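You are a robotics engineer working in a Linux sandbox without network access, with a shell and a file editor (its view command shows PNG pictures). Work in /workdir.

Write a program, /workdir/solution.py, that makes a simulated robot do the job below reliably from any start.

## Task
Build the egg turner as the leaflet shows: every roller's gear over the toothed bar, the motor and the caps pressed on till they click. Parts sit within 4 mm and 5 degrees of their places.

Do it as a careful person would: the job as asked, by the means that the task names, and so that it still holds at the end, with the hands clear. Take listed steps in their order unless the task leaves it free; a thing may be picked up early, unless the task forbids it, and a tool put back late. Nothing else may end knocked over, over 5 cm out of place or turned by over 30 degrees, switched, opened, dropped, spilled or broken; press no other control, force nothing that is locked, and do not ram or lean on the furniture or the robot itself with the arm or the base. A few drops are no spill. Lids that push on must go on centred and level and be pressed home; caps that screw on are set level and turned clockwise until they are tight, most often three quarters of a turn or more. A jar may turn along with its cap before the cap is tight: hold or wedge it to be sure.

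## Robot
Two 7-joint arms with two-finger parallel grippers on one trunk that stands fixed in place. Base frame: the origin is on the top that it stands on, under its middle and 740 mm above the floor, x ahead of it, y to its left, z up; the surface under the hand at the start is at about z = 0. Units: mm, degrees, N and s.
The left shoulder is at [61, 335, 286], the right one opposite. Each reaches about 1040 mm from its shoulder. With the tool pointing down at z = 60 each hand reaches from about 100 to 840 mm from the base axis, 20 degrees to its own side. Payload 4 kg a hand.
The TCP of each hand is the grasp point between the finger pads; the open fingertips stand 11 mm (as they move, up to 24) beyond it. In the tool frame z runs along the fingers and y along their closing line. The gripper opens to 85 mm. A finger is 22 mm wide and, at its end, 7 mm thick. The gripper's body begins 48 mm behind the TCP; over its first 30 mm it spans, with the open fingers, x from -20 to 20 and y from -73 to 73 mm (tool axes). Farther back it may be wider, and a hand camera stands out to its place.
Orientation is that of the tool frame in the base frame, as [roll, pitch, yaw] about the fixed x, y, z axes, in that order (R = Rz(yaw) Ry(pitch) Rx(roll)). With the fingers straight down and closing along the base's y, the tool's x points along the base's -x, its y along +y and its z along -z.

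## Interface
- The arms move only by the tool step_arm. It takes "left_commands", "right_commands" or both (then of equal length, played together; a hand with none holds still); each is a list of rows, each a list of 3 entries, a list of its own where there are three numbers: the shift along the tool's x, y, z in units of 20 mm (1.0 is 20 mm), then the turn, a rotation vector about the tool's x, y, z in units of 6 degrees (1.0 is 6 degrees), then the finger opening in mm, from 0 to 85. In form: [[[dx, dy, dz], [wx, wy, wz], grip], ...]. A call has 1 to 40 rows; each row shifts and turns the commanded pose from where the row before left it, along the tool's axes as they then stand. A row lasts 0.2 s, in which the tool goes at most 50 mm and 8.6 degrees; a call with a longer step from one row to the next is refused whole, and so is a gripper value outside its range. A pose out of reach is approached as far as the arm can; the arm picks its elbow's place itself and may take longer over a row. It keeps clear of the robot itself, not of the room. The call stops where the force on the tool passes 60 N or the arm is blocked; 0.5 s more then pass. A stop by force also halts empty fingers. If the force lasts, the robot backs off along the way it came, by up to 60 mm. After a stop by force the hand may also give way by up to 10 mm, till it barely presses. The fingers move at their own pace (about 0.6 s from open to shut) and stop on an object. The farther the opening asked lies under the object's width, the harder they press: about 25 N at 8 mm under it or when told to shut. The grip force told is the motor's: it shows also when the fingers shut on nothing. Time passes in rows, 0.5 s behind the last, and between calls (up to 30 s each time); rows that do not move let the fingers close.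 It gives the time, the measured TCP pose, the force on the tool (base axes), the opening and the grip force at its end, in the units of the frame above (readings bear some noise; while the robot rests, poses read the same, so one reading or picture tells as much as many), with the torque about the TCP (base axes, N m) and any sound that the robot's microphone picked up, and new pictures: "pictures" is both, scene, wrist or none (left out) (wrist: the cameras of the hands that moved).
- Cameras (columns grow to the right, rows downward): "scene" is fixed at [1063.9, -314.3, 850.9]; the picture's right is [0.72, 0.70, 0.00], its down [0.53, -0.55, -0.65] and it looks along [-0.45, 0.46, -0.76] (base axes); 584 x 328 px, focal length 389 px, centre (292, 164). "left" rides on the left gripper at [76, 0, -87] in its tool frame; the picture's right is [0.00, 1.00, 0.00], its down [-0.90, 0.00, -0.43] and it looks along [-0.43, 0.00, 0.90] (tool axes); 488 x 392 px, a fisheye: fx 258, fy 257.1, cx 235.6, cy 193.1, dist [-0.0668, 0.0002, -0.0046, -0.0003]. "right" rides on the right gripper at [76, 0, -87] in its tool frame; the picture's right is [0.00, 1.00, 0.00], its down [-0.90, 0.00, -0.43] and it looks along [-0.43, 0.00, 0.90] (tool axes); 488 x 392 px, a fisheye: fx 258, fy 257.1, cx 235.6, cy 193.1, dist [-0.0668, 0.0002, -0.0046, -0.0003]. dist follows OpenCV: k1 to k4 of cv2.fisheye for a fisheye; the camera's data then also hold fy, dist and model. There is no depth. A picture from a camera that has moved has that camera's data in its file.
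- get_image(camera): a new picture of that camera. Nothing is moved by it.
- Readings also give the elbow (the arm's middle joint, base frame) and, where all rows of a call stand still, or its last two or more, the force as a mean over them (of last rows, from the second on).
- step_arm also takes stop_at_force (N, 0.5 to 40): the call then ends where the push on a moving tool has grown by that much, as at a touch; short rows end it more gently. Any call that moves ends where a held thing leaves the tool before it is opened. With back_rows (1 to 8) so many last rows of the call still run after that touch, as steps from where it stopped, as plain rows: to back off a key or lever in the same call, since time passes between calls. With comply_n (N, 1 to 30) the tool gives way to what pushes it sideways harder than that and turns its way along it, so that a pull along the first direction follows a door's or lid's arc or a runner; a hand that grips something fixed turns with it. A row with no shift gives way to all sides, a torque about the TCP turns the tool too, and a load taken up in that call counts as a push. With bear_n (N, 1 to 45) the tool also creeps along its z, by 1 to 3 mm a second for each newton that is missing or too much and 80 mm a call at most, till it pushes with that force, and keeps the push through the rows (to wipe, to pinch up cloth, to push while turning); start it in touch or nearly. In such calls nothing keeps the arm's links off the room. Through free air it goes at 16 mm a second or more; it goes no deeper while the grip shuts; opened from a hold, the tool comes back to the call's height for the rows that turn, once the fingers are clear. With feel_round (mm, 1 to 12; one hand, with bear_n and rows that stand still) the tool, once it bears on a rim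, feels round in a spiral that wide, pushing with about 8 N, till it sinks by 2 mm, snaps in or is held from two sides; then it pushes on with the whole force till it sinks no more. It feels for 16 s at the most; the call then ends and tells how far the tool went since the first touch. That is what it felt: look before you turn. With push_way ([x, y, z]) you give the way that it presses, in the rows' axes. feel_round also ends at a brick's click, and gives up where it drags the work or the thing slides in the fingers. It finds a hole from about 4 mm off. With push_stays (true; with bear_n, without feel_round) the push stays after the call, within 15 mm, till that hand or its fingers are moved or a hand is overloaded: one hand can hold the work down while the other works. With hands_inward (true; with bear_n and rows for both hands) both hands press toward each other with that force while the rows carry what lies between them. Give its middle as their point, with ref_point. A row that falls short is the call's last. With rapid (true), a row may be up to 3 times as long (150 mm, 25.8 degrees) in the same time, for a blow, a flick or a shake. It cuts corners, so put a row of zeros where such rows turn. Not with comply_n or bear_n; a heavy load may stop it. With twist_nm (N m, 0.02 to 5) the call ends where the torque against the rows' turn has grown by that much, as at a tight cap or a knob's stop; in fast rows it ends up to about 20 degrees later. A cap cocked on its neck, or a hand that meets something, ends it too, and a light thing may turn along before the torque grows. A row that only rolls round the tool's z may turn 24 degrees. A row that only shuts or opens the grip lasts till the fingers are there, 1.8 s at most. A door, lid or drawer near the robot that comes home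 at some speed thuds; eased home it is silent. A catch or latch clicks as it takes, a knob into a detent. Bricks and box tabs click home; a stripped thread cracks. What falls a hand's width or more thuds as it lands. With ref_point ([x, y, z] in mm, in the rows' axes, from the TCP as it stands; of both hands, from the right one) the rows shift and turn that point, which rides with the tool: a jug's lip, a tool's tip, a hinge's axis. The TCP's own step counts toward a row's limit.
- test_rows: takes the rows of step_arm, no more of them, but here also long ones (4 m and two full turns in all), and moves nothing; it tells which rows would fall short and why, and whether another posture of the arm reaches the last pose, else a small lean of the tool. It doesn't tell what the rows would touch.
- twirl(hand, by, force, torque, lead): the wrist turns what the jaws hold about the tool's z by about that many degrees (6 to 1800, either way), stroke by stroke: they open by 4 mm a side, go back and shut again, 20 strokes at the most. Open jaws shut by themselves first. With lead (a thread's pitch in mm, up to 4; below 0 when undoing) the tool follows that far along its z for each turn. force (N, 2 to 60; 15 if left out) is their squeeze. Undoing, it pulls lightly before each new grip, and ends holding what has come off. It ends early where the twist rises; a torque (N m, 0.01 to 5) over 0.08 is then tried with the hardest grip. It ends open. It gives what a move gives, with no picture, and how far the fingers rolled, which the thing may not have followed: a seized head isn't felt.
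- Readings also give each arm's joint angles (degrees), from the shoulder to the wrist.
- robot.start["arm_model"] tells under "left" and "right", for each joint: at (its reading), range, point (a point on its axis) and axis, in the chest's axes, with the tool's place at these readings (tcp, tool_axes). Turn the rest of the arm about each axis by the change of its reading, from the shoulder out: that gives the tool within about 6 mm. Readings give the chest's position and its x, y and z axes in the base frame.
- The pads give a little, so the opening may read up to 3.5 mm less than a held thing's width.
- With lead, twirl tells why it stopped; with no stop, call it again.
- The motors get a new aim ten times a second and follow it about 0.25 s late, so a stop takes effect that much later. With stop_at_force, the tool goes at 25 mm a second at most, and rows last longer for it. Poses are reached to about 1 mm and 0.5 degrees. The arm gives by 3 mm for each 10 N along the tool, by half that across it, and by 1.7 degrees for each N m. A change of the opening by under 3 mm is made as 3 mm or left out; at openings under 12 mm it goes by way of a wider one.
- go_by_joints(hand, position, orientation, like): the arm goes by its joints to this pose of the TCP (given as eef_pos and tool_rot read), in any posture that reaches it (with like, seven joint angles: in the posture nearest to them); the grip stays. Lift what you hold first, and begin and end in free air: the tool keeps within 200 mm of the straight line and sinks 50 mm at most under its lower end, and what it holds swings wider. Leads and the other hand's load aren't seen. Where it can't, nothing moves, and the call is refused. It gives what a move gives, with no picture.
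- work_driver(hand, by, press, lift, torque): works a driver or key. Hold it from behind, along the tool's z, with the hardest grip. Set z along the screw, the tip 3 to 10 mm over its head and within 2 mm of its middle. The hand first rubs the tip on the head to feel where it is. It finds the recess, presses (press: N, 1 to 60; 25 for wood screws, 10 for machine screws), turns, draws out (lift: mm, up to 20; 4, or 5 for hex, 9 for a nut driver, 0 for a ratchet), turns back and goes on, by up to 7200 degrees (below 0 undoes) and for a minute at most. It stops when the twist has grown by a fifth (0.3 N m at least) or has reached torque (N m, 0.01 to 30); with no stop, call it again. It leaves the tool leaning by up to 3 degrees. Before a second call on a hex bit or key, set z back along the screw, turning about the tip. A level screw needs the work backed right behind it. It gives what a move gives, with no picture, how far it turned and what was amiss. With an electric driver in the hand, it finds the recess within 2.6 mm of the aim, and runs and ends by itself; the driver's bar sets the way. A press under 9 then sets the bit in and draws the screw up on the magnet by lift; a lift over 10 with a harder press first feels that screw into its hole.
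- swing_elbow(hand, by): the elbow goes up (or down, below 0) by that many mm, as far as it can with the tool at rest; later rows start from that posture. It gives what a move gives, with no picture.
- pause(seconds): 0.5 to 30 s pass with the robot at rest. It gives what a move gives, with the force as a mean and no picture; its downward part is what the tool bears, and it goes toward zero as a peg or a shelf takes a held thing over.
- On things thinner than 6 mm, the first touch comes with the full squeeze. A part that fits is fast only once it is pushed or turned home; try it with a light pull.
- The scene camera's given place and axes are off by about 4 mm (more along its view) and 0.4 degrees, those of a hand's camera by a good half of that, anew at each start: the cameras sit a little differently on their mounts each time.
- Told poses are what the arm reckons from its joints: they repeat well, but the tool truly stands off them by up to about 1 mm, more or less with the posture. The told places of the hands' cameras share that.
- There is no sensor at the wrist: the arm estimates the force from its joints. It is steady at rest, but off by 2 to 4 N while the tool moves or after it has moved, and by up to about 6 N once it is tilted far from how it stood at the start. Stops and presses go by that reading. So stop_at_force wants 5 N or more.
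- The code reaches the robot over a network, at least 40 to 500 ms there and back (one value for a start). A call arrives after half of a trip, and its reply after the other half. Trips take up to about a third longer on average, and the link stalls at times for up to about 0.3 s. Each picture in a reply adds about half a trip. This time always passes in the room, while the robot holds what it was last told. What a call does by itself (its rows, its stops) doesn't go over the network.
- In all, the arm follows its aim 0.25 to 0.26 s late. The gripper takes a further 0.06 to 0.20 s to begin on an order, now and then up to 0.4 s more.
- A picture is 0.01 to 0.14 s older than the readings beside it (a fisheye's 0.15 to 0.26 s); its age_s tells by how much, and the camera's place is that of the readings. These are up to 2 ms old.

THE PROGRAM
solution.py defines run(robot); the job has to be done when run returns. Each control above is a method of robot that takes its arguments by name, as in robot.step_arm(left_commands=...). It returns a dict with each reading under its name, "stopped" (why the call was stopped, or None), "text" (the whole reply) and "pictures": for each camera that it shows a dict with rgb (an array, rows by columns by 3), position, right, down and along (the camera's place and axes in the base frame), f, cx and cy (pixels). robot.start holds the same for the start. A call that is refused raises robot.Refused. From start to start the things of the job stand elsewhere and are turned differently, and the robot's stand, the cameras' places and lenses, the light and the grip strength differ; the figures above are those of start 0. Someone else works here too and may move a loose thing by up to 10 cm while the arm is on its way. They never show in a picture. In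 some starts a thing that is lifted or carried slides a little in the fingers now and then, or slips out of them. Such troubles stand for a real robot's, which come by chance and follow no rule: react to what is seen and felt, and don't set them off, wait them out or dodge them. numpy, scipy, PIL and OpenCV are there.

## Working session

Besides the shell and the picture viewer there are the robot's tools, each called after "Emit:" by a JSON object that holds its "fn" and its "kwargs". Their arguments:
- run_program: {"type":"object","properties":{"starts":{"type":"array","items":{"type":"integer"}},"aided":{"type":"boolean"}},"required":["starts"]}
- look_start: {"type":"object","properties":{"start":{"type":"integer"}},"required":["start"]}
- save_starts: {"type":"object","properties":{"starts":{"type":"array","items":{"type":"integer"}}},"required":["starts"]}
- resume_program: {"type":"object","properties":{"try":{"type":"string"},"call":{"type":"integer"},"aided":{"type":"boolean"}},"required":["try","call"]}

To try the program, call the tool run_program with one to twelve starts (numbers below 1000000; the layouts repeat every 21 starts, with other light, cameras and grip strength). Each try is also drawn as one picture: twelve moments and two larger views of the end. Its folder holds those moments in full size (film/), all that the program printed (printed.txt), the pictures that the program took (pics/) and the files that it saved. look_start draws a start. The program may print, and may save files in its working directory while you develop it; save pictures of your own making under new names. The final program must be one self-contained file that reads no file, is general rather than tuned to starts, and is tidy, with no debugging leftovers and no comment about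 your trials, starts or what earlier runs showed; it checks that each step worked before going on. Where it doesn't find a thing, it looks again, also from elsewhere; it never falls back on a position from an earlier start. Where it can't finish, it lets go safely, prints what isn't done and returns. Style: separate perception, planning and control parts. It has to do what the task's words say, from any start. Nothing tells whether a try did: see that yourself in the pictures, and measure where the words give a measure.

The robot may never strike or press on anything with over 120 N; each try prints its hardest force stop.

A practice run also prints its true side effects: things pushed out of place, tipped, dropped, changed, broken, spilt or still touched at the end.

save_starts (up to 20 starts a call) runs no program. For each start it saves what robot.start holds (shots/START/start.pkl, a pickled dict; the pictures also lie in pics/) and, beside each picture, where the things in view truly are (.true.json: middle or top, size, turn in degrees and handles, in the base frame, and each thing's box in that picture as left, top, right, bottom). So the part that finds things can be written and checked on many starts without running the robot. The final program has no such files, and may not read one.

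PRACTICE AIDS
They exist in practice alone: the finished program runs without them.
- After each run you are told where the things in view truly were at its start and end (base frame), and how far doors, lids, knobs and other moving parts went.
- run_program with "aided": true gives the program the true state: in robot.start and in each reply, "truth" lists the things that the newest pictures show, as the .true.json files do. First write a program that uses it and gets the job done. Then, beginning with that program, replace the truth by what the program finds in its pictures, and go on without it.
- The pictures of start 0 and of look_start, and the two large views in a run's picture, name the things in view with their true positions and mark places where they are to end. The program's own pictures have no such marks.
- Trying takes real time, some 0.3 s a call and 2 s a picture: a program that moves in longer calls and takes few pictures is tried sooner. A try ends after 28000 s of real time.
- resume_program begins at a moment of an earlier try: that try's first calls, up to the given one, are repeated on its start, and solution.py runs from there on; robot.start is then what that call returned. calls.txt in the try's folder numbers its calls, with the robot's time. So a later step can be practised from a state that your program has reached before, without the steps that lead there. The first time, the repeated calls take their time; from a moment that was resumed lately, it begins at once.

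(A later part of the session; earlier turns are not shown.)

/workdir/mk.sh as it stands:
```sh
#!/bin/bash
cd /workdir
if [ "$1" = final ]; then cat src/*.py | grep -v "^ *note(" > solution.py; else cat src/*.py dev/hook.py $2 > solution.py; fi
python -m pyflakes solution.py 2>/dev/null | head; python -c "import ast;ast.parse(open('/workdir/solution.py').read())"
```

Emit:
{"fn": "run_program", "kwargs": {"starts": [7001,13458,24680,31337,45007,58213,66601,77123,88888,90210,123456,654321], "aided": true}}

```text
start 7001: the program ran to its end; ended at 776 s after 317 calls; force stops 0; side effects: none; picture: runs/029_start7001/film.png
truly, at the start (base frame, mm): toothed bar middle [581.0, 380.0, 41.0], turned 180.0 degrees; egg roller middle [710.0, -135.0, 26.0], turned 180.0 degrees; egg roller middle [658.0, -135.0, 26.0], turned 180.0 degrees; egg roller middle [606.0, -135.0, 26.0], turned 180.0 degrees; egg roller middle [554.0, -135.0, 26.0], turned 180.0 degrees; egg roller middle [502.0, -135.0, 26.0], turned 180.0 degrees; egg roller middle [450.0, -135.0, 26.0], turned 180.0 degrees; keeper strip middle [580.0, 430.0, 23.0], turned 180.0 degrees; lane divider middle [580.0, 532.0, 24.0], turned 180.0 degrees; keeper strip middle [580.0, 482.0, 23.0], turned 180.0 degrees; lane divider middle [580.0, 578.0, 24.0], turned 180.0 degrees; drive arm middle [690.0, 300.0, 22.0], turned 90.0 degrees; push cap middle [717.0, 123.0, 17.0], turned 42.0 degrees; push cap middle [722.0, 349.0, 17.0], turned -42.0 degrees; push cap middle [748.0, 257.0, 8.0], turned -79.0 degrees; push cap middle [698.0, 174.0, 17.0], turned -9.0 degrees
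truly, at the end (base frame, mm): toothed bar middle [463.0, 177.0, 35.0], turned 90.0 degrees; egg roller middle [532.0, 62.0, 33.0], turned 90.0 degrees; egg roller middle [531.0, 98.0, 33.0], turned 90.0 degrees; egg roller middle [529.0, 134.0, 33.0], turned 90.0 degrees; egg roller middle [531.0, 242.0, 33.0], turned 90.0 degrees; egg roller middle [531.0, 206.0, 33.0], turned 90.0 degrees; egg roller middle [532.0, 170.0, 33.0], turned 90.0 degrees; keeper strip middle [449.0, 151.0, 47.0], turned 90.0 degrees; lane divider middle [511.0, 152.0, 61.0], turned 90.0 degrees; keeper strip middle [613.0, 151.0, 47.0], turned 90.0 degrees; lane divider middle [561.0, 152.0, 61.0], turned 90.0 degrees; drive arm middle [497.0, 306.0, 48.0], turned 90.0 degrees; push cap middle [449.0, 35.0, 59.0], turned 57.0 degrees; push cap middle [613.0, 268.0, 59.0], turned -42.0 degrees; push cap middle [613.0, 34.0, 59.0], turned -113.0 degrees; push cap middle [449.0, 269.0, 59.0], turned 10.0 degrees
c300 v125 t741] pick left lane divider cost 0.0 [581. 578.  23.]
  held 0.99/1.00/103  [-0.5 -0.  -0.1  0.   0.1 -0. ]
  down lane divider [ 0.3 -0.5 -0.2] [-1.   0.2  3.8] False
  gap 0.4 1.00/1.00/103
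  check lane divider 0.88/0.81/399 [0.1 0.6 0.5] [-0.4  0.6  1.1]
  review drive arm 0.82/0.97/179 [-0.2 -0.4  0.2] [-0.2 -0.3  1. ]
  review lane divider 0.96/0.72/529 [0.1 0.8 0.1] [0.1 0.8 0.9]
  review lane divider 0.99/1.00/397 [0.1 0.8 0.5] [-0.   0.8 -0.1]
The egg turner is built.
cpu 73

start 13458: the program ran to its end; ended at 846 s after 314 calls; force stops 0; side effects: none; picture: runs/029_start13458/film.png
truly, at the start (base frame, mm): toothed bar middle [581.0, 380.0, 41.0], turned 180.0 degrees; egg roller middle [710.0, -135.0, 26.0], turned 180.0 degrees; egg roller middle [658.0, -135.0, 26.0], turned 180.0 degrees; egg roller middle [606.0, -135.0, 26.0], turned 180.0 degrees; egg roller middle [554.0, -135.0, 26.0], turned 180.0 degrees; egg roller middle [502.0, -135.0, 26.0], turned 180.0 degrees; egg roller middle [450.0, -135.0, 26.0], turned 180.0 degrees; keeper strip middle [580.0, 430.0, 23.0], turned 180.0 degrees; lane divider middle [580.0, 532.0, 24.0], turned 180.0 degrees; keeper strip middle [580.0, 482.0, 23.0], turned 180.0 degrees; lane divider middle [580.0, 578.0, 24.0], turned 180.0 degrees; drive arm middle [690.0, 300.0, 22.0], turned 90.0 degrees; push cap middle [718.0, 263.0, 17.0], turned 110.0 degrees; push cap middle [656.0, 3.0, 17.0], turned -19.0 degrees; push cap middle [595.0, -10.0, 17.0], turned 136.0 degrees; push cap middle [758.0, 374.0, 8.0], turned 73.0 degrees
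truly, at the end (base frame, mm): toothed bar middle [463.0, 178.0, 35.0], turned 90.0 degrees; egg roller middle [531.0, 61.0, 33.0], turned 90.0 degrees; egg roller middle [531.0, 97.0, 33.0], turned 90.0 degrees; egg roller middle [531.0, 133.0, 33.0], turned 90.0 degrees; egg roller middle [531.0, 241.0, 33.0], turned 90.0 degrees; egg roller middle [531.0, 205.0, 33.0], turned 90.0 degrees; egg roller middle [530.0, 169.0, 33.0], turned 90.0 degrees; keeper strip middle [449.0, 150.0, 47.0], turned 90.0 degrees; lane divider middle [510.0, 152.0, 61.0], turned 90.0 degrees; keeper strip middle [613.0, 151.0, 47.0], turned 90.0 degrees; lane divider middle [560.0, 152.0, 61.0], turned 90.0 degrees; drive arm middle [497.0, 306.0, 48.0], turned 89.0 degrees; push cap middle [613.0, 268.0, 59.0], turned 156.0 degrees; push cap middle [449.0, 268.0, 59.0], turned 11.0 degrees; push cap middle [449.0, 34.0, 59.0], turned -162.0 degrees; push cap middle [613.0, 34.0, 59.0], turned -57.0 degrees
07] pick left lane divider cost 0.0 [580. 578.  24.]
  held 1.00/1.00/115  [-0.3 -0.  -0.1  0.   0.1 -0.1]
  down lane divider [-0.1 -0.2  0.3] [ 0.4 -0.6  2.7] False
  gap 0.5 1.00/1.00/115
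  check lane divider 0.97/0.84/357 [-0.4  0.9 -0.2] [-0.8  0.9  0.8]
  review drive arm 0.82/0.92/185 [ 0.5 -0.2  1.2] [ 0.5 -0.3  1.2]
  review lane divider 0.91/0.68/523 [-0.6  0.3 -0.2] [-0.1  0.3  0.6]
  review lane divider 0.99/1.00/395 [-0.4  0.7 -0.2] [ 0.   0.7 -0.8]
The egg turner is built.
cpu 92

start 24680: the program ran to its end; ended at 715 s after 294 calls; force stops 0; side effects: none; picture: runs/029_start24680/film.png
truly, at the start (base frame, mm): toothed bar middle [581.0, 330.0, 41.0], turned 180.0 degrees; egg roller middle [710.0, -185.0, 26.0], turned 180.0 degrees; egg roller middle [658.0, -185.0, 26.0], turned 180.0 degrees; egg roller middle [606.0, -185.0, 26.0], turned 180.0 degrees; egg roller middle [554.0, -185.0, 26.0], turned 180.0 degrees; egg roller middle [502.0, -185.0, 26.0], turned 180.0 degrees; egg roller middle [450.0, -185.0, 26.0], turned 180.0 degrees; keeper strip middle [580.0, 380.0, 23.0], turned 180.0 degrees; lane divider middle [580.0, 482.0, 24.0], turned 180.0 degrees; keeper strip middle [580.0, 432.0, 23.0], turned 180.0 degrees; lane divider middle [580.0, 528.0, 24.0], turned 180.0 degrees; drive arm middle [690.0, 250.0, 22.0], turned 90.0 degrees; push cap middle [749.0, -309.0, 8.0], turned 149.0 degrees; push cap middle [719.0, 18.0, 17.0], turned -53.0 degrees; push cap middle [659.0, -58.0, 17.0], turned 169.0 degrees; push cap middle [723.0, -26.0, 17.0], turned -96.0 degrees
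truly, at the end (base frame, mm): toothed bar middle [462.0, 125.0, 35.0], turned 90.0 degrees; egg roller middle [531.0, 10.0, 33.0], turned 90.0 degrees; egg roller middle [530.0, 47.0, 33.0], turned 90.0 degrees; egg roller middle [531.0, 83.0, 33.0], turned 90.0 degrees; egg roller middle [531.0, 118.0, 33.0], turned 90.0 degrees; egg roller middle [531.0, 190.0, 33.0], turned 90.0 degrees; egg roller middle [530.0, 154.0, 33.0], turned 90.0 degrees; keeper strip middle [449.0, 100.0, 47.0], turned 90.0 degrees; lane divider middle [511.0, 101.0, 61.0], turned 90.0 degrees; keeper strip middle [613.0, 100.0, 47.0], turned 90.0 degrees; lane divider middle [561.0, 101.0, 61.0], turned 90.0 degrees; drive arm middle [497.0, 255.0, 48.0], turned 91.0 degrees; push cap middle [613.0, -17.0, 59.0], turned 179.0 degrees; push cap middle [613.0, 217.0, 59.0], turned -24.0 degrees; push cap middle [449.0, 217.0, 59.0], turned -161.0 degrees; push cap middle [449.0, -17.0, 59.0], turned -66.0 degrees
c277 v118 t680] pick left lane divider cost 0.0 [581. 529.  24.]
  held 1.00/1.00/104  [-0.  -0.1 -0.   0.   0.  -0.1]
  down lane divider [ 0.1 -0.1 -0.1] [-0.2  0.4  3. ] False
  gap 0.2 0.99/1.00/104
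  check lane divider 0.93/0.84/385 [0.  0.8 0.8] [0.4 0.8 0.9]
  review drive arm 0.90/0.97/180 [-0.4  0.1  0.5] [-0.4  0.1  0.4]
  review lane divider 0.99/0.98/525 [0.4 0.5 0.8] [0.4 0.5 0.3]
  review lane divider 1.00/1.00/395 [-0.   0.8  1.5] [ 0.7  0.8 -0.1]
The egg turner is built.
cpu 67

start 31337: the program ran to its end; ended at 779 s after 297 calls; force stops 0; side effects: none; picture: runs/029_start31337/film.png
truly, at the start (base frame, mm): toothed bar middle [580.0, 330.0, 41.0], turned -180.0 degrees; egg roller middle [711.0, -185.0, 26.0], turned -180.0 degrees; egg roller middle [659.0, -185.0, 26.0], turned -180.0 degrees; egg roller middle [607.0, -185.0, 26.0], turned -180.0 degrees; egg roller middle [555.0, -185.0, 26.0], turned -180.0 degrees; egg roller middle [503.0, -185.0, 26.0], turned -180.0 degrees; egg roller middle [451.0, -185.0, 26.0], turned -180.0 degrees; keeper strip middle [580.0, 380.0, 23.0], turned -180.0 degrees; lane divider middle [580.0, 482.0, 24.0], turned -180.0 degrees; keeper strip middle [580.0, 432.0, 23.0], turned -180.0 degrees; lane divider middle [580.0, 528.0, 24.0], turned -180.0 degrees; drive arm middle [690.0, 250.0, 22.0], turned 90.0 degrees; push cap middle [750.0, -309.0, 8.0], turned 149.0 degrees; push cap middle [719.0, 18.0, 17.0], turned -53.0 degrees; push cap middle [659.0, -58.0, 17.0], turned 169.0 degrees; push cap middle [723.0, -26.0, 17.0], turned -96.0 degrees
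truly, at the end (base frame, mm): toothed bar middle [462.0, 127.0, 35.0], turned 90.0 degrees; egg roller middle [531.0, 11.0, 33.0], turned 90.0 degrees; egg roller middle [530.0, 47.0, 33.0], turned 90.0 degrees; egg roller middle [531.0, 84.0, 33.0], turned 90.0 degrees; egg roller middle [530.0, 119.0, 33.0], turned 90.0 degrees; egg roller middle [530.0, 192.0, 33.0], turned 90.0 degrees; egg roller middle [530.0, 156.0, 33.0], turned 90.0 degrees; keeper strip middle [448.0, 101.0, 47.0], turned 90.0 degrees; lane divider middle [510.0, 102.0, 61.0], turned 90.0 degrees; keeper strip middle [612.0, 101.0, 47.0], turned 90.0 degrees; lane divider middle [560.0, 102.0, 61.0], turned 90.0 degrees; drive arm middle [497.0, 256.0, 48.0], turned 90.0 degrees; push cap middle [449.0, -16.0, 59.0], turned 179.0 degrees; push cap middle [612.0, 218.0, 59.0], turned -23.0 degrees; push cap middle [448.0, 218.0, 59.0], turned -160.0 degrees; push cap middle [613.0, -16.0, 59.0], turned -125.0 degrees
41] pick left lane divider cost 0.0 [580. 528.  24.]
  held 0.98/1.00/117  [ 0.4  0.1 -0.  -0.   0.   0. ]
  down lane divider [ 0.1 -0.6  1.7] [-0.1 -2.3  4.1] False
  gap 2.5 0.98/1.00/115
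  check lane divider 0.93/0.84/391 [-0.8  0.8 -0.1] [-0.4  0.8  0.9]
  review drive arm 0.95/1.00/165 [ 0.5 -0.5  1.3] [ 0.5 -0.2  1.3]
  review lane divider 0.99/1.00/382 [-0.9  0.6  0.6] [-0.6  0.6  0.8]
  review lane divider 0.98/0.85/519 [-0.9 -0.5  0.2] [-0.  -0.5  0.9]
The egg turner is built.
cpu 91

start 45007: the program ran to its end; ended at 772 s after 288 calls; force stops 0; side effects: none; picture: runs/029_start45007/film.png
truly, at the start (base frame, mm): toothed bar middle [581.0, 380.0, 41.0], turned 180.0 degrees; egg roller middle [710.0, -135.0, 26.0], turned 180.0 degrees; egg roller middle [658.0, -135.0, 26.0], turned 180.0 degrees; egg roller middle [606.0, -135.0, 26.0], turned 180.0 degrees; egg roller middle [554.0, -135.0, 26.0], turned 180.0 degrees; egg roller middle [502.0, -135.0, 26.0], turned 180.0 degrees; egg roller middle [450.0, -135.0, 26.0], turned 180.0 degrees; keeper strip middle [580.0, 430.0, 23.0], turned 180.0 degrees; lane divider middle [580.0, 532.0, 24.0], turned 180.0 degrees; keeper strip middle [580.0, 482.0, 23.0], turned 180.0 degrees; lane divider middle [580.0, 578.0, 24.0], turned 180.0 degrees; drive arm middle [690.0, 300.0, 22.0], turned 90.0 degrees; push cap middle [666.0, 14.0, 17.0], turned -134.0 degrees; push cap middle [580.0, -10.0, 17.0], turned -108.0 degrees; push cap middle [718.0, 89.0, 17.0], turned 20.0 degrees; push cap middle [726.0, 159.0, 17.0], turned -168.0 degrees
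truly, at the end (base frame, mm): toothed bar middle [463.0, 176.0, 35.0], turned 90.0 degrees; egg roller middle [531.0, 60.0, 33.0], turned 90.0 degrees; egg roller middle [532.0, 96.0, 33.0], turned 90.0 degrees; egg roller middle [529.0, 132.0, 33.0], turned 90.0 degrees; egg roller middle [532.0, 240.0, 33.0], turned 90.0 degrees; egg roller middle [531.0, 204.0, 33.0], turned 90.0 degrees; egg roller middle [532.0, 168.0, 33.0], turned 90.0 degrees; keeper strip middle [449.0, 151.0, 47.0], turned 90.0 degrees; lane divider middle [511.0, 151.0, 61.0], turned 90.0 degrees; keeper strip middle [613.0, 150.0, 47.0], turned 90.0 degrees; lane divider middle [561.0, 151.0, 61.0], turned 90.0 degrees; drive arm middle [496.0, 305.0, 48.0], turned 90.0 degrees; push cap middle [613.0, 267.0, 59.0], turned -104.0 degrees; push cap middle [449.0, 267.0, 59.0], turned -65.0 degrees; push cap middle [613.0, 33.0, 59.0], turned 34.0 degrees; push cap middle [449.0, 33.0, 59.0], turned -154.0 degrees
 t732] pick left lane divider cost 0.0 [580. 577.  25.]
  held 0.91/1.00/111  [-0.3  0.  -0.1 -0.   0.1  0. ]
  down lane divider [ 0.4 -0.1  0.8] [0.  0.1 3.8] False
  gap 1.7 0.99/1.00/111
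  check lane divider 0.87/0.80/402 [ 0.7  0.7 -1.4] [-0.1  0.7  0.2]
  review drive arm 0.92/0.95/183 [-0.4 -0.3  2. ] [-0.4 -0.4  2. ]
  review lane divider 0.98/0.89/521 [-0.3  0.1 -0.6] [-0.1  0.1  0.8]
  review lane divider 1.00/1.00/395 [ 0.7  0.5 -0.6] [ 0.2  0.5 -0.1]
The egg turner is built.
cpu 70

start 58213: the program ran to its end; ended at 756 s after 288 calls; force stops 0; side effects: none; picture: runs/029_start58213/film.png
truly, at the start (base frame, mm): toothed bar middle [581.0, 380.0, 41.0], turned 180.0 degrees; egg roller middle [710.0, -135.0, 26.0], turned 180.0 degrees; egg roller middle [658.0, -135.0, 26.0], turned 180.0 degrees; egg roller middle [606.0, -135.0, 26.0], turned 180.0 degrees; egg roller middle [554.0, -135.0, 26.0], turned 180.0 degrees; egg roller middle [502.0, -135.0, 26.0], turned 180.0 degrees; egg roller middle [450.0, -135.0, 26.0], turned 180.0 degrees; keeper strip middle [580.0, 430.0, 23.0], turned 180.0 degrees; lane divider middle [580.0, 532.0, 24.0], turned 180.0 degrees; keeper strip middle [580.0, 482.0, 23.0], turned 180.0 degrees; lane divider middle [580.0, 578.0, 24.0], turned 180.0 degrees; drive arm middle [690.0, 300.0, 22.0], turned 90.0 degrees; push cap middle [680.0, 162.0, 17.0], turned 51.0 degrees; push cap middle [739.0, 201.0, 17.0], turned -2.0 degrees; push cap middle [750.0, 105.0, 8.0], turned -166.0 degrees; push cap middle [649.0, -18.0, 17.0], turned -27.0 degrees
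truly, at the end (base frame, mm): toothed bar middle [462.0, 173.0, 35.0], turned 90.0 degrees; egg roller middle [531.0, 58.0, 33.0], turned 90.0 degrees; egg roller middle [529.0, 94.0, 33.0], turned 90.0 degrees; egg roller middle [529.0, 130.0, 33.0], turned 90.0 degrees; egg roller middle [530.0, 238.0, 33.0], turned 90.0 degrees; egg roller middle [530.0, 202.0, 33.0], turned 90.0 degrees; egg roller middle [530.0, 166.0, 33.0], turned 90.0 degrees; keeper strip middle [448.0, 147.0, 47.0], turned 90.0 degrees; lane divider middle [510.0, 148.0, 61.0], turned 90.0 degrees; keeper strip middle [612.0, 148.0, 47.0], turned 90.0 degrees; lane divider middle [560.0, 148.0, 61.0], turned 90.0 degrees; drive arm middle [494.0, 302.0, 48.0], turned 90.0 degrees; push cap middle [447.0, 264.0, 59.0], turned 67.0 degrees; push cap middle [448.0, 30.0, 59.0], turned 14.0 degrees; push cap middle [612.0, 31.0, 59.0], turned -164.0 degrees; push cap middle [611.0, 265.0, 59.0], turned 3.0 degrees
0.7]
[c271 v117 t718] pick left lane divider cost 0.0 [580. 578.  25.]
  held 0.93/1.00/106  [-0.  -0.  -0.1  0.   0.1 -0. ]
  down lane divider [0.2 0.1 1.4] [0.5 1.2 3.5] False
  gap 2.1 0.99/1.00/106
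  check lane divider 0.98/0.91/353 [0.3 0.9 0.2] [-0.1  0.9  1.1]
  review drive arm 0.77/0.97/183 [ 0.  -0.5  0.6] [ 0.  -0.6  0.8]
  review lane divider 0.99/1.00/520 [0.6 0.7 0. ] [0.6 0.7 0.5]
  review lane divider 0.98/0.85/390 [ 0.5  0.8 -0. ] [0.3 0.8 0. ]
The egg turner is built.
cpu 81

start 66601: the program ran to its end; ended at 778 s after 323 calls; force stops 0; side effects: none; picture: runs/029_start66601/film.png
truly, at the start (base frame, mm): toothed bar middle [581.0, 380.0, 41.0], turned 180.0 degrees; egg roller middle [710.0, -135.0, 26.0], turned 180.0 degrees; egg roller middle [658.0, -135.0, 26.0], turned 180.0 degrees; egg roller middle [606.0, -135.0, 26.0], turned 180.0 degrees; egg roller middle [554.0, -135.0, 26.0], turned 180.0 degrees; egg roller middle [502.0, -135.0, 26.0], turned 180.0 degrees; egg roller middle [450.0, -135.0, 26.0], turned 180.0 degrees; keeper strip middle [580.0, 430.0, 23.0], turned 180.0 degrees; lane divider middle [580.0, 532.0, 24.0], turned 180.0 degrees; keeper strip middle [580.0, 482.0, 23.0], turned 180.0 degrees; lane divider middle [580.0, 578.0, 24.0], turned 180.0 degrees; drive arm middle [690.0, 300.0, 22.0], turned 90.0 degrees; push cap middle [751.0, 182.0, 8.0], turned -90.0 degrees; push cap middle [739.0, -10.0, 17.0], turned -24.0 degrees; push cap middle [635.0, -22.0, 17.0], turned 121.0 degrees; push cap middle [709.0, 235.0, 17.0], turned 72.0 degrees
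truly, at the end (base frame, mm): toothed bar middle [462.0, 176.0, 35.0], turned 90.0 degrees; egg roller middle [531.0, 60.0, 33.0], turned 90.0 degrees; egg roller middle [531.0, 96.0, 33.0], turned 90.0 degrees; egg roller middle [531.0, 132.0, 33.0], turned 90.0 degrees; egg roller middle [531.0, 240.0, 33.0], turned 90.0 degrees; egg roller middle [531.0, 204.0, 33.0], turned 90.0 degrees; egg roller middle [531.0, 168.0, 33.0], turned 90.0 degrees; keeper strip middle [449.0, 150.0, 47.0], turned 90.0 degrees; lane divider middle [510.0, 151.0, 61.0], turned 90.0 degrees; keeper strip middle [613.0, 150.0, 47.0], turned 90.0 degrees; lane divider middle [561.0, 151.0, 61.0], turned 90.0 degrees; drive arm middle [496.0, 304.0, 48.0], turned 90.0 degrees; push cap middle [613.0, 33.0, 59.0], turned -72.0 degrees; push cap middle [449.0, 33.0, 59.0], turned 9.0 degrees; push cap middle [613.0, 267.0, 59.0], turned 165.0 degrees; push cap middle [449.0, 267.0, 59.0], turned 86.0 degrees
6 v127 t744] pick left lane divider cost 0.0 [580. 578.  24.]
  held 0.96/1.00/110  [ 0.1 -0.  -0.1  0.   0.1  0. ]
  down lane divider [ 0.9 -0.2  0.4] [0.1 1.  1.7] False
  gap 0.8 0.98/1.00/109
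  check lane divider 0.98/0.90/355 [ 0.5  0.9 -0.5] [0.2 0.9 0.8]
  review drive arm 0.94/0.97/160 [-0.5 -0.8 -0.1] [-0.5 -0.6  1. ]
  review lane divider 0.98/1.00/386 [-0.6  0.5  0.5] [0.  0.5 0.4]
  review lane divider 0.99/1.00/526 [ 0.5 -0.6 -0. ] [ 0.7 -0.6  0.8]
The egg turner is built.
cpu 75

start 77123: the program ran to its end; ended at 693 s after 286 calls; force stops 0; side effects: none; picture: runs/029_start77123/film.png
truly, at the start (base frame, mm): toothed bar middle [581.0, 380.0, 41.0], turned 180.0 degrees; egg roller middle [710.0, -135.0, 26.0], turned 180.0 degrees; egg roller middle [658.0, -135.0, 26.0], turned 180.0 degrees; egg roller middle [606.0, -135.0, 26.0], turned 180.0 degrees; egg roller middle [554.0, -135.0, 26.0], turned 180.0 degrees; egg roller middle [502.0, -135.0, 26.0], turned 180.0 degrees; egg roller middle [450.0, -135.0, 26.0], turned 180.0 degrees; keeper strip middle [580.0, 430.0, 23.0], turned 180.0 degrees; lane divider middle [580.0, 532.0, 24.0], turned 180.0 degrees; keeper strip middle [580.0, 482.0, 23.0], turned 180.0 degrees; lane divider middle [580.0, 578.0, 24.0], turned 180.0 degrees; drive arm middle [690.0, 300.0, 22.0], turned 90.0 degrees; push cap middle [658.0, -21.0, 17.0], turned -127.0 degrees; push cap middle [717.0, 158.0, 17.0], turned -126.0 degrees; push cap middle [712.0, 74.0, 17.0], turned 166.0 degrees; push cap middle [713.0, 334.0, 17.0], turned -65.0 degrees
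truly, at the end (base frame, mm): toothed bar middle [463.0, 176.0, 35.0], turned 90.0 degrees; egg roller middle [531.0, 60.0, 33.0], turned 90.0 degrees; egg roller middle [531.0, 96.0, 33.0], turned 90.0 degrees; egg roller middle [530.0, 132.0, 33.0], turned 90.0 degrees; egg roller middle [531.0, 239.0, 33.0], turned 90.0 degrees; egg roller middle [530.0, 204.0, 33.0], turned 90.0 degrees; egg roller middle [532.0, 168.0, 33.0], turned 90.0 degrees; keeper strip middle [449.0, 150.0, 47.0], turned 90.0 degrees; lane divider middle [511.0, 151.0, 61.0], turned 90.0 degrees; keeper strip middle [612.0, 150.0, 47.0], turned 90.0 degrees; lane divider middle [561.0, 151.0, 61.0], turned 90.0 degrees; drive arm middle [497.0, 305.0, 48.0], turned 90.0 degrees; push cap middle [449.0, 33.0, 59.0], turned -79.0 degrees; push cap middle [449.0, 267.0, 59.0], turned -112.0 degrees; push cap middle [613.0, 33.0, 59.0], turned -179.0 degrees; push cap middle [613.0, 267.0, 59.0], turned -10.0 degrees
17 t658] pick left lane divider cost 0.0 [580. 578.  24.]
  held 1.00/1.00/69  [-0.3  0.  -0.1 -0.   0.1 -0. ]
  down lane divider [ 0.2 -0.4  0.1] [ 0.6 -2.1  1.3] False
  gap 0.6 1.00/1.00/70
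  check lane divider 0.84/0.84/415 [ 0.   0.5 -0.8] [-0.7  0.5  0.8]
  review drive arm 0.85/0.92/177 [-0.1 -1.1  0.4] [-0.1 -1.   1.1]
  review lane divider 0.98/0.89/523 [ 0.7  0.2 -0.6] [0.6 0.2 0.6]
  review lane divider 0.99/1.00/394 [ 0.4  0.6 -0.8] [-0.   0.6 -0.7]
The egg turner is built.
cpu 74

start 88888: the program ran to its end; ended at 770 s after 288 calls; force stops 0; side effects: none; picture: runs/029_start88888/film.png
truly, at the start (base frame, mm): toothed bar middle [631.0, 330.0, 41.0], turned 180.0 degrees; egg roller middle [760.0, -185.0, 26.0], turned 180.0 degrees; egg roller middle [708.0, -185.0, 26.0], turned 180.0 degrees; egg roller middle [656.0, -185.0, 26.0], turned 180.0 degrees; egg roller middle [604.0, -185.0, 26.0], turned 180.0 degrees; egg roller middle [552.0, -185.0, 26.0], turned 180.0 degrees; egg roller middle [500.0, -185.0, 26.0], turned 180.0 degrees; keeper strip middle [630.0, 380.0, 23.0], turned 180.0 degrees; lane divider middle [630.0, 482.0, 24.0], turned 180.0 degrees; keeper strip middle [630.0, 432.0, 23.0], turned 180.0 degrees; lane divider middle [630.0, 528.0, 24.0], turned 180.0 degrees; drive arm middle [740.0, 250.0, 22.0], turned 90.0 degrees; push cap middle [774.0, 18.0, 17.0], turned 80.0 degrees; push cap middle [738.0, 120.0, 17.0], turned 45.0 degrees; push cap middle [786.0, 211.0, 17.0], turned 162.0 degrees; push cap middle [786.0, 367.0, 17.0], turned 124.0 degrees
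truly, at the end (base frame, mm): toothed bar middle [513.0, 126.0, 35.0], turned 90.0 degrees; egg roller middle [582.0, 11.0, 33.0], turned 90.0 degrees; egg roller middle [581.0, 47.0, 33.0], turned 90.0 degrees; egg roller middle [581.0, 83.0, 33.0], turned 90.0 degrees; egg roller middle [581.0, 119.0, 33.0], turned 90.0 degrees; egg roller middle [582.0, 154.0, 33.0], turned 90.0 degrees; egg roller middle [582.0, 191.0, 33.0], turned 90.0 degrees; keeper strip middle [500.0, 100.0, 47.0], turned 90.0 degrees; lane divider middle [561.0, 101.0, 61.0], turned 90.0 degrees; keeper strip middle [664.0, 100.0, 47.0], turned 90.0 degrees; lane divider middle [612.0, 102.0, 61.0], turned 90.0 degrees; drive arm middle [547.0, 256.0, 48.0], turned 91.0 degrees; push cap middle [663.0, -16.0, 59.0], turned 111.0 degrees; push cap middle [499.0, -16.0, 59.0], turned 45.0 degrees; push cap middle [663.0, 218.0, 59.0], turned 162.0 degrees; push cap middle [499.0, 218.0, 59.0], turned 124.0 degrees
1 v117 t732] pick left lane divider cost 0.0 [631. 527.  24.]
  held 0.96/1.00/114  [ 0.   0.  -0.1 -0.   0.1 -0. ]
  down lane divider [ 0.2 -0.8  1.2] [1.  0.  5.1] False
  gap 2.8 0.98/1.00/114
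  check lane divider 0.96/0.84/363 [-0.   0.9  0.2] [0.3 0.9 0.6]
  review drive arm 0.83/1.00/166 [-0.1 -0.2  0.5] [-0.1  0.1  2.2]
  review lane divider 0.93/1.00/381 [ 0.2  0.6 -0.1] [-0.3  0.6  0.4]
  review lane divider 0.98/0.97/530 [-0.2  0.3 -0.5] [0.4 0.3 0.5]
The egg turner is built.
cpu 85

start 90210: the program ran to its end; ended at 788 s after 291 calls; force stops 0; side effects: none; picture: runs/029_start90210/film.png
truly, at the start (base frame, mm): toothed bar middle [580.0, 380.0, 41.0], turned -180.0 degrees; egg roller middle [711.0, -135.0, 26.0], turned -180.0 degrees; egg roller middle [659.0, -135.0, 26.0], turned -180.0 degrees; egg roller middle [607.0, -135.0, 26.0], turned -180.0 degrees; egg roller middle [555.0, -135.0, 26.0], turned -180.0 degrees; egg roller middle [503.0, -135.0, 26.0], turned -180.0 degrees; egg roller middle [451.0, -135.0, 26.0], turned -180.0 degrees; keeper strip middle [580.0, 430.0, 23.0], turned -180.0 degrees; lane divider middle [580.0, 532.0, 24.0], turned -180.0 degrees; keeper strip middle [580.0, 482.0, 23.0], turned -180.0 degrees; lane divider middle [580.0, 578.0, 24.0], turned -180.0 degrees; drive arm middle [690.0, 300.0, 22.0], turned 90.0 degrees; push cap middle [685.0, 5.0, 17.0], turned 90.0 degrees; push cap middle [739.0, -15.0, 17.0], turned -144.0 degrees; push cap middle [735.0, 93.0, 17.0], turned -159.0 degrees; push cap middle [589.0, -9.0, 17.0], turned 68.0 degrees
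truly, at the end (base frame, mm): toothed bar middle [462.0, 177.0, 35.0], turned 90.0 degrees; egg roller middle [531.0, 61.0, 33.0], turned 90.0 degrees; egg roller middle [531.0, 97.0, 33.0], turned 90.0 degrees; egg roller middle [530.0, 133.0, 33.0], turned 90.0 degrees; egg roller middle [532.0, 241.0, 33.0], turned 90.0 degrees; egg roller middle [531.0, 205.0, 33.0], turned 90.0 degrees; egg roller middle [532.0, 169.0, 33.0], turned 90.0 degrees; keeper strip middle [449.0, 150.0, 47.0], turned 90.0 degrees; lane divider middle [510.0, 152.0, 61.0], turned 90.0 degrees; keeper strip middle [612.0, 150.0, 47.0], turned 90.0 degrees; lane divider middle [560.0, 152.0, 61.0], turned 90.0 degrees; drive arm middle [497.0, 305.0, 48.0], turned 90.0 degrees; push cap middle [613.0, 268.0, 59.0], turned 120.0 degrees; push cap middle [613.0, 34.0, 59.0], turned -114.0 degrees; push cap middle [449.0, 34.0, 59.0], turned -145.0 degrees; push cap middle [449.0, 268.0, 59.0], turned 145.0 degrees
 t748] pick left lane divider cost 0.0 [581. 578.  23.]
  held 0.95/1.00/110  [-0.4 -0.  -0.1  0.   0.1 -0. ]
  down lane divider [-0.7 -0.4 -0.2] [0.5 0.1 1.3] False
  gap 0.2 1.00/1.00/110
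  check lane divider 0.97/0.88/356 [-1.   0.9  0.6] [-1.   0.9  0.9]
  review drive arm 0.93/0.97/181 [ 0.5 -0.7  0.5] [ 0.5 -0.7  0.9]
  review lane divider 0.96/0.79/527 [-0.1  0.1 -0.2] [-0.6  0.1 -0.1]
  review lane divider 0.99/1.00/384 [-0.5  0.7 -0.5] [-0.2  0.7 -0.5]
The egg turner is built.
cpu 74

start 123456: the program ran to its end; ended at 756 s after 310 calls; force stops 0; side effects: none; picture: runs/029_start123456/film.png
truly, at the start (base frame, mm): toothed bar middle [581.0, 380.0, 41.0], turned 180.0 degrees; egg roller middle [710.0, -135.0, 26.0], turned 180.0 degrees; egg roller middle [658.0, -135.0, 26.0], turned 180.0 degrees; egg roller middle [606.0, -135.0, 26.0], turned 180.0 degrees; egg roller middle [554.0, -135.0, 26.0], turned 180.0 degrees; egg roller middle [502.0, -135.0, 26.0], turned 180.0 degrees; egg roller middle [450.0, -135.0, 26.0], turned 180.0 degrees; keeper strip middle [580.0, 430.0, 23.0], turned 180.0 degrees; lane divider middle [580.0, 532.0, 24.0], turned 180.0 degrees; keeper strip middle [580.0, 482.0, 23.0], turned 180.0 degrees; lane divider middle [580.0, 578.0, 24.0], turned 180.0 degrees; drive arm middle [690.0, 300.0, 22.0], turned 90.0 degrees; push cap middle [718.0, 263.0, 17.0], turned 110.0 degrees; push cap middle [656.0, 3.0, 17.0], turned -19.0 degrees; push cap middle [595.0, -10.0, 17.0], turned 136.0 degrees; push cap middle [758.0, 374.0, 8.0], turned 73.0 degrees
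truly, at the end (base frame, mm): toothed bar middle [462.0, 177.0, 35.0], turned 90.0 degrees; egg roller middle [531.0, 60.0, 33.0], turned 90.0 degrees; egg roller middle [531.0, 97.0, 33.0], turned 90.0 degrees; egg roller middle [530.0, 132.0, 33.0], turned 90.0 degrees; egg roller middle [531.0, 241.0, 33.0], turned 90.0 degrees; egg roller middle [531.0, 204.0, 33.0], turned 90.0 degrees; egg roller middle [532.0, 169.0, 33.0], turned 90.0 degrees; keeper strip middle [449.0, 150.0, 47.0], turned 90.0 degrees; lane divider middle [510.0, 151.0, 61.0], turned 90.0 degrees; keeper strip middle [613.0, 150.0, 47.0], turned 90.0 degrees; lane divider middle [561.0, 151.0, 61.0], turned 90.0 degrees; drive arm middle [497.0, 305.0, 48.0], turned 90.0 degrees; push cap middle [613.0, 267.0, 59.0], turned 156.0 degrees; push cap middle [449.0, 268.0, 59.0], turned 13.0 degrees; push cap middle [449.0, 34.0, 59.0], turned -164.0 degrees; push cap middle [613.0, 33.0, 59.0], turned 94.0 degrees
t721] pick left lane divider cost 0.0 [580. 578.  24.]
  held 0.91/1.00/98  [-0.  -0.1 -0.   0.   0.1 -0. ]
  down lane divider [ 0.7 -0.4  0.7] [-0.1 -2.5  4.9] False
  gap 1.3 0.99/1.00/98
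  check lane divider 0.97/0.90/352 [ 0.7  0.7 -0.3] [-0.6  0.7  1.1]
  review drive arm 0.70/0.76/180 [-0.2 -1.3 -0.5] [-0.2 -0.7  1.8]
  review lane divider 0.89/0.66/520 [-0.6  0.7 -0.2] [-0.8  0.7  1. ]
  review lane divider 1.00/1.00/391 [ 0.8  0.6 -0.3] [ 0.2  0.6 -0.8]
The egg turner is built.
cpu 75

start 654321: the program ran to its end; ended at 805 s after 300 calls; force stops 0; side effects: none; picture: runs/029_start654321/film.png
truly, at the start (base frame, mm): toothed bar middle [631.0, 330.0, 41.0], turned 180.0 degrees; egg roller middle [760.0, -185.0, 26.0], turned 180.0 degrees; egg roller middle [708.0, -185.0, 26.0], turned 180.0 degrees; egg roller middle [656.0, -185.0, 26.0], turned 180.0 degrees; egg roller middle [604.0, -185.0, 26.0], turned 180.0 degrees; egg roller middle [552.0, -185.0, 26.0], turned 180.0 degrees; egg roller middle [500.0, -185.0, 26.0], turned 180.0 degrees; keeper strip middle [630.0, 380.0, 23.0], turned 180.0 degrees; lane divider middle [630.0, 482.0, 24.0], turned 180.0 degrees; keeper strip middle [630.0, 432.0, 23.0], turned 180.0 degrees; lane divider middle [630.0, 528.0, 24.0], turned 180.0 degrees; drive arm middle [740.0, 250.0, 22.0], turned 90.0 degrees; push cap middle [765.0, -63.0, 17.0], turned -17.0 degrees; push cap middle [780.0, 156.0, 17.0], turned 160.0 degrees; push cap middle [723.0, -20.0, 17.0], turned -63.0 degrees; push cap middle [759.0, 292.0, 17.0], turned -76.0 degrees
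truly, at the end (base frame, mm): toothed bar middle [513.0, 127.0, 35.0], turned 90.0 degrees; egg roller middle [581.0, 10.0, 33.0], turned 90.0 degrees; egg roller middle [581.0, 47.0, 33.0], turned 90.0 degrees; egg roller middle [581.0, 83.0, 33.0], turned 90.0 degrees; egg roller middle [581.0, 118.0, 33.0], turned 90.0 degrees; egg roller middle [583.0, 154.0, 33.0], turned 90.0 degrees; egg roller middle [581.0, 190.0, 33.0], turned 90.0 degrees; keeper strip middle [499.0, 100.0, 47.0], turned 90.0 degrees; lane divider middle [561.0, 101.0, 61.0], turned 90.0 degrees; keeper strip middle [663.0, 100.0, 47.0], turned 90.0 degrees; lane divider middle [611.0, 101.0, 61.0], turned 90.0 degrees; drive arm middle [547.0, 255.0, 48.0], turned 89.0 degrees; push cap middle [663.0, -17.0, 59.0], turned -33.0 degrees; push cap middle [499.0, -17.0, 59.0], turned 174.0 degrees; push cap middle [499.0, 217.0, 59.0], turned -33.0 degrees; push cap middle [663.0, 217.0, 59.0], turned -75.0 degrees
.2]
[c283 v120 t767] pick left lane divider cost 0.0 [630. 528.  24.]
  held 1.00/1.00/69  [-0.2 -0.1 -0.1  0.   0.1 -0. ]
  down lane divider [-0.1 -0.7  0.4] [-0.3 -1.4  1.9] False
  gap 0.8 1.00/1.00/69
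  check lane divider 0.97/0.84/355 [-0.7  0.9 -0.1] [0.3 0.9 0.5]
  review drive arm 0.87/1.00/152 [0.2 0.1 0.6] [0.2 0.1 0.7]
  review lane divider 0.99/0.94/506 [-0.1  0.6 -0.9] [0.6 0.6 1. ]
  review lane divider 0.99/1.00/526 [-0.8  0.  -0.8] [0.6 0.  0.3]
The egg turner is built.
cpu 78
```

```bash
cd /workdir; rm -rf src_bak6; cp -r src src_bak6; for d in runs/029_*; do echo "== $(basename $d)"; grep -B1 -E "^Trouble|Traceback|in doubt" $d/printed.txt | grep -v "^--" | cut -c1-120; done; echo; grep -h -A1 -E "down (motor|cap)" runs/029*/printed.txt | grep pressed | awk '{print $2}' | sort | uniq -c; grep -c SLID runs/029*/printed.txt | tr '\n' ' ' | sed 's/runs.029_start//g; s/.printed.txt//g'
```

```text
== 029_start123456
== 029_start13458
  held 0.96/1.00/26  [-0.1  0.1  0.3 -0.1  0.  -0. ]
  frame in doubt 0.62/0.63/87
== 029_start24680
  down toothed bar [0.9 0.7 5.2] [0.  0.9 0.5] True
Trouble: the toothed bar didn't go down into its place.
== 029_start31337
  down toothed bar [ 1.2 -0.7  5.5] [-0.6 -0.1  1.3] True
Trouble: the toothed bar didn't go down into its place.
== 029_start45007
== 029_start58213
== 029_start654321
== 029_start66601
  held 1.00/1.00/23  [-0.1  0.   0.4 -0.   0.  -0. ]
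  frame in doubt 0.61/0.63/418
== 029_start7001
  down roller [ 0.5  0.  11.9] [-0.3 -2.1  1.8] True
Trouble: the roller didn't go down into its place.
== 029_start77123
== 029_start88888
== 029_start90210
  held 1.00/1.00/27  [ 0.   0.   0.3 -0.  -0.1  0. ]
  frame in doubt 0.44/0.45/401

     60 1
123456:1 13458:0 24680:0 31337:1 45007:1 58213:0 654321:0 66601:0 7001:1 77123:0 88888:0 90210:1 
```

```bash
cd /workdir; cat dev/drop_hook.py; ./mk.sh dev dev/drop_hook.py; tail -3 solution.py
```

```text
# ---- dev: drops on purpose, during the first rise ----
_DROP=dict(rng=None,left={})
_CHANCE={BAR:3,ROLLER:2,KEEPER:3,CAP:4,MOTOR:3,DRIVE_ARM:3,DIVIDER:2}
_insert=Job.insert
def _ins(s):
    arm,kind=s.active,s.held.kind
    if _DROP['rng'] is None: _DROP['rng']=np.random.default_rng(int(abs(arm.robot.start['left_eef_pos'][0])*10+abs(arm.robot.start['right_eef_pos'][1])*1000)+1);_DROP['left']=dict(_CHANCE)
    rng=_DROP['rng']
    if s.misses==0 and not s.slid and _DROP['left'][kind]>0 and (kind not in (ROLLER,CAP) or rng.random()<0.6):
        _DROP['left'][kind]-=1
        hand=s.world.frame@s.task.goal@inverse(s.hold)
        if kind in (CAP,MOTOR):
            lift=shift(z=68-apply(s.task.goal,kind.shape.corners)[:,2].min())
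            way=low_route(s.world,arm.side,arm.pose,lift@hand,(lift@hand)[2,3]-s.world.frame[2,3]-68)
        else:
            start,end=raised(arm.pose),raised(hand);way=[start,start]+route(arm.side,start,end)
        rows=arm._rows(way,48)
        k=int(rng.integers(0,4));rows=rows[:k+3]
        for r in rows[k:]: r[2]=min(85,s.task.grasp.width+rng.choice([4,12]))
        arm._read(arm.robot.step_arm(**{arm.side+'_commands':rows}));arm._forget_aim()
        arm.move(grip=min(85,s.task.grasp.width+12),still=2)
        arm.move(grip=0,still=1)
        print('  DROP',kind.name,'row',k,np.round(arm.pose[:3,3]))
        raise Trouble('dropped')
    return _insert(s)
Job.insert=_ins
TROUBLES_PER_STEP=9
_persist=Job.persist
def _per(s,action,*a):
    try: _persist(s,action,*a)
    except Trouble as t:
        print('GAVE UP',action.__name__,[x.name for x in a])
        if s.task: s.retire()
        if a and a[0] in (BAR,MOTOR):
            th=Thing(a[0],None);s.world.loose=[t for t in s.world.loose if t.kind is not a[0]]+[th];s.world.fit(th,SEATS[a[0]][0])
            _DROP['skip']=True
Job.persist=_per
_cb=Job.centre_bar
Job.centre_bar=lambda s: True if _DROP.get('skip') else _cb(s)
_cc=Job.conclude
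Job.conclude=lambda s: s.advance(DIVIDER) if _DROP.get('skip') else _cc(s)
Job.centre_bar=lambda s: True if _DROP.get('skip') else _cb(s)
_cc=Job.conclude
Job.conclude=lambda s: s.advance(DIVIDER) if _DROP.get('skip') else _cc(s)
```

```bash
cd /workdir; sed -e 's/^_CHANCE=.*/_CHANCE={BAR:1,ROLLER:2,KEEPER:1,CAP:2,MOTOR:1,DRIVE_ARM:1,DIVIDER:1}/' -e 's/k=int(rng.integers(0,4));/k=int(rng.integers(0,max(1,min(10,len(rows)-3))));/' -e 's/^TROUBLES_PER_STEP=9//' dev/drop_hook.py > dev/drop2_hook.py; ./mk.sh dev dev/drop2_hook.py; grep -n "k=int\|^_CHANCE" solution.py; grep -h "left the tool" runs/0[12]*/printed.txt | grep -o "row [0-9]*" | sort | uniq -c | tr '\n' ' '
```

```text
2149:_CHANCE={BAR:1,ROLLER:2,KEEPER:1,CAP:2,MOTOR:1,DRIVE_ARM:1,DIVIDER:1}
2164:        k=int(rng.integers(0,max(1,min(10,len(rows)-3))));rows=rows[:k+3]
      1 row 1       1 row 10       5 row 3       9 row 4       2 row 5       2 row 7       1 row 8 
```

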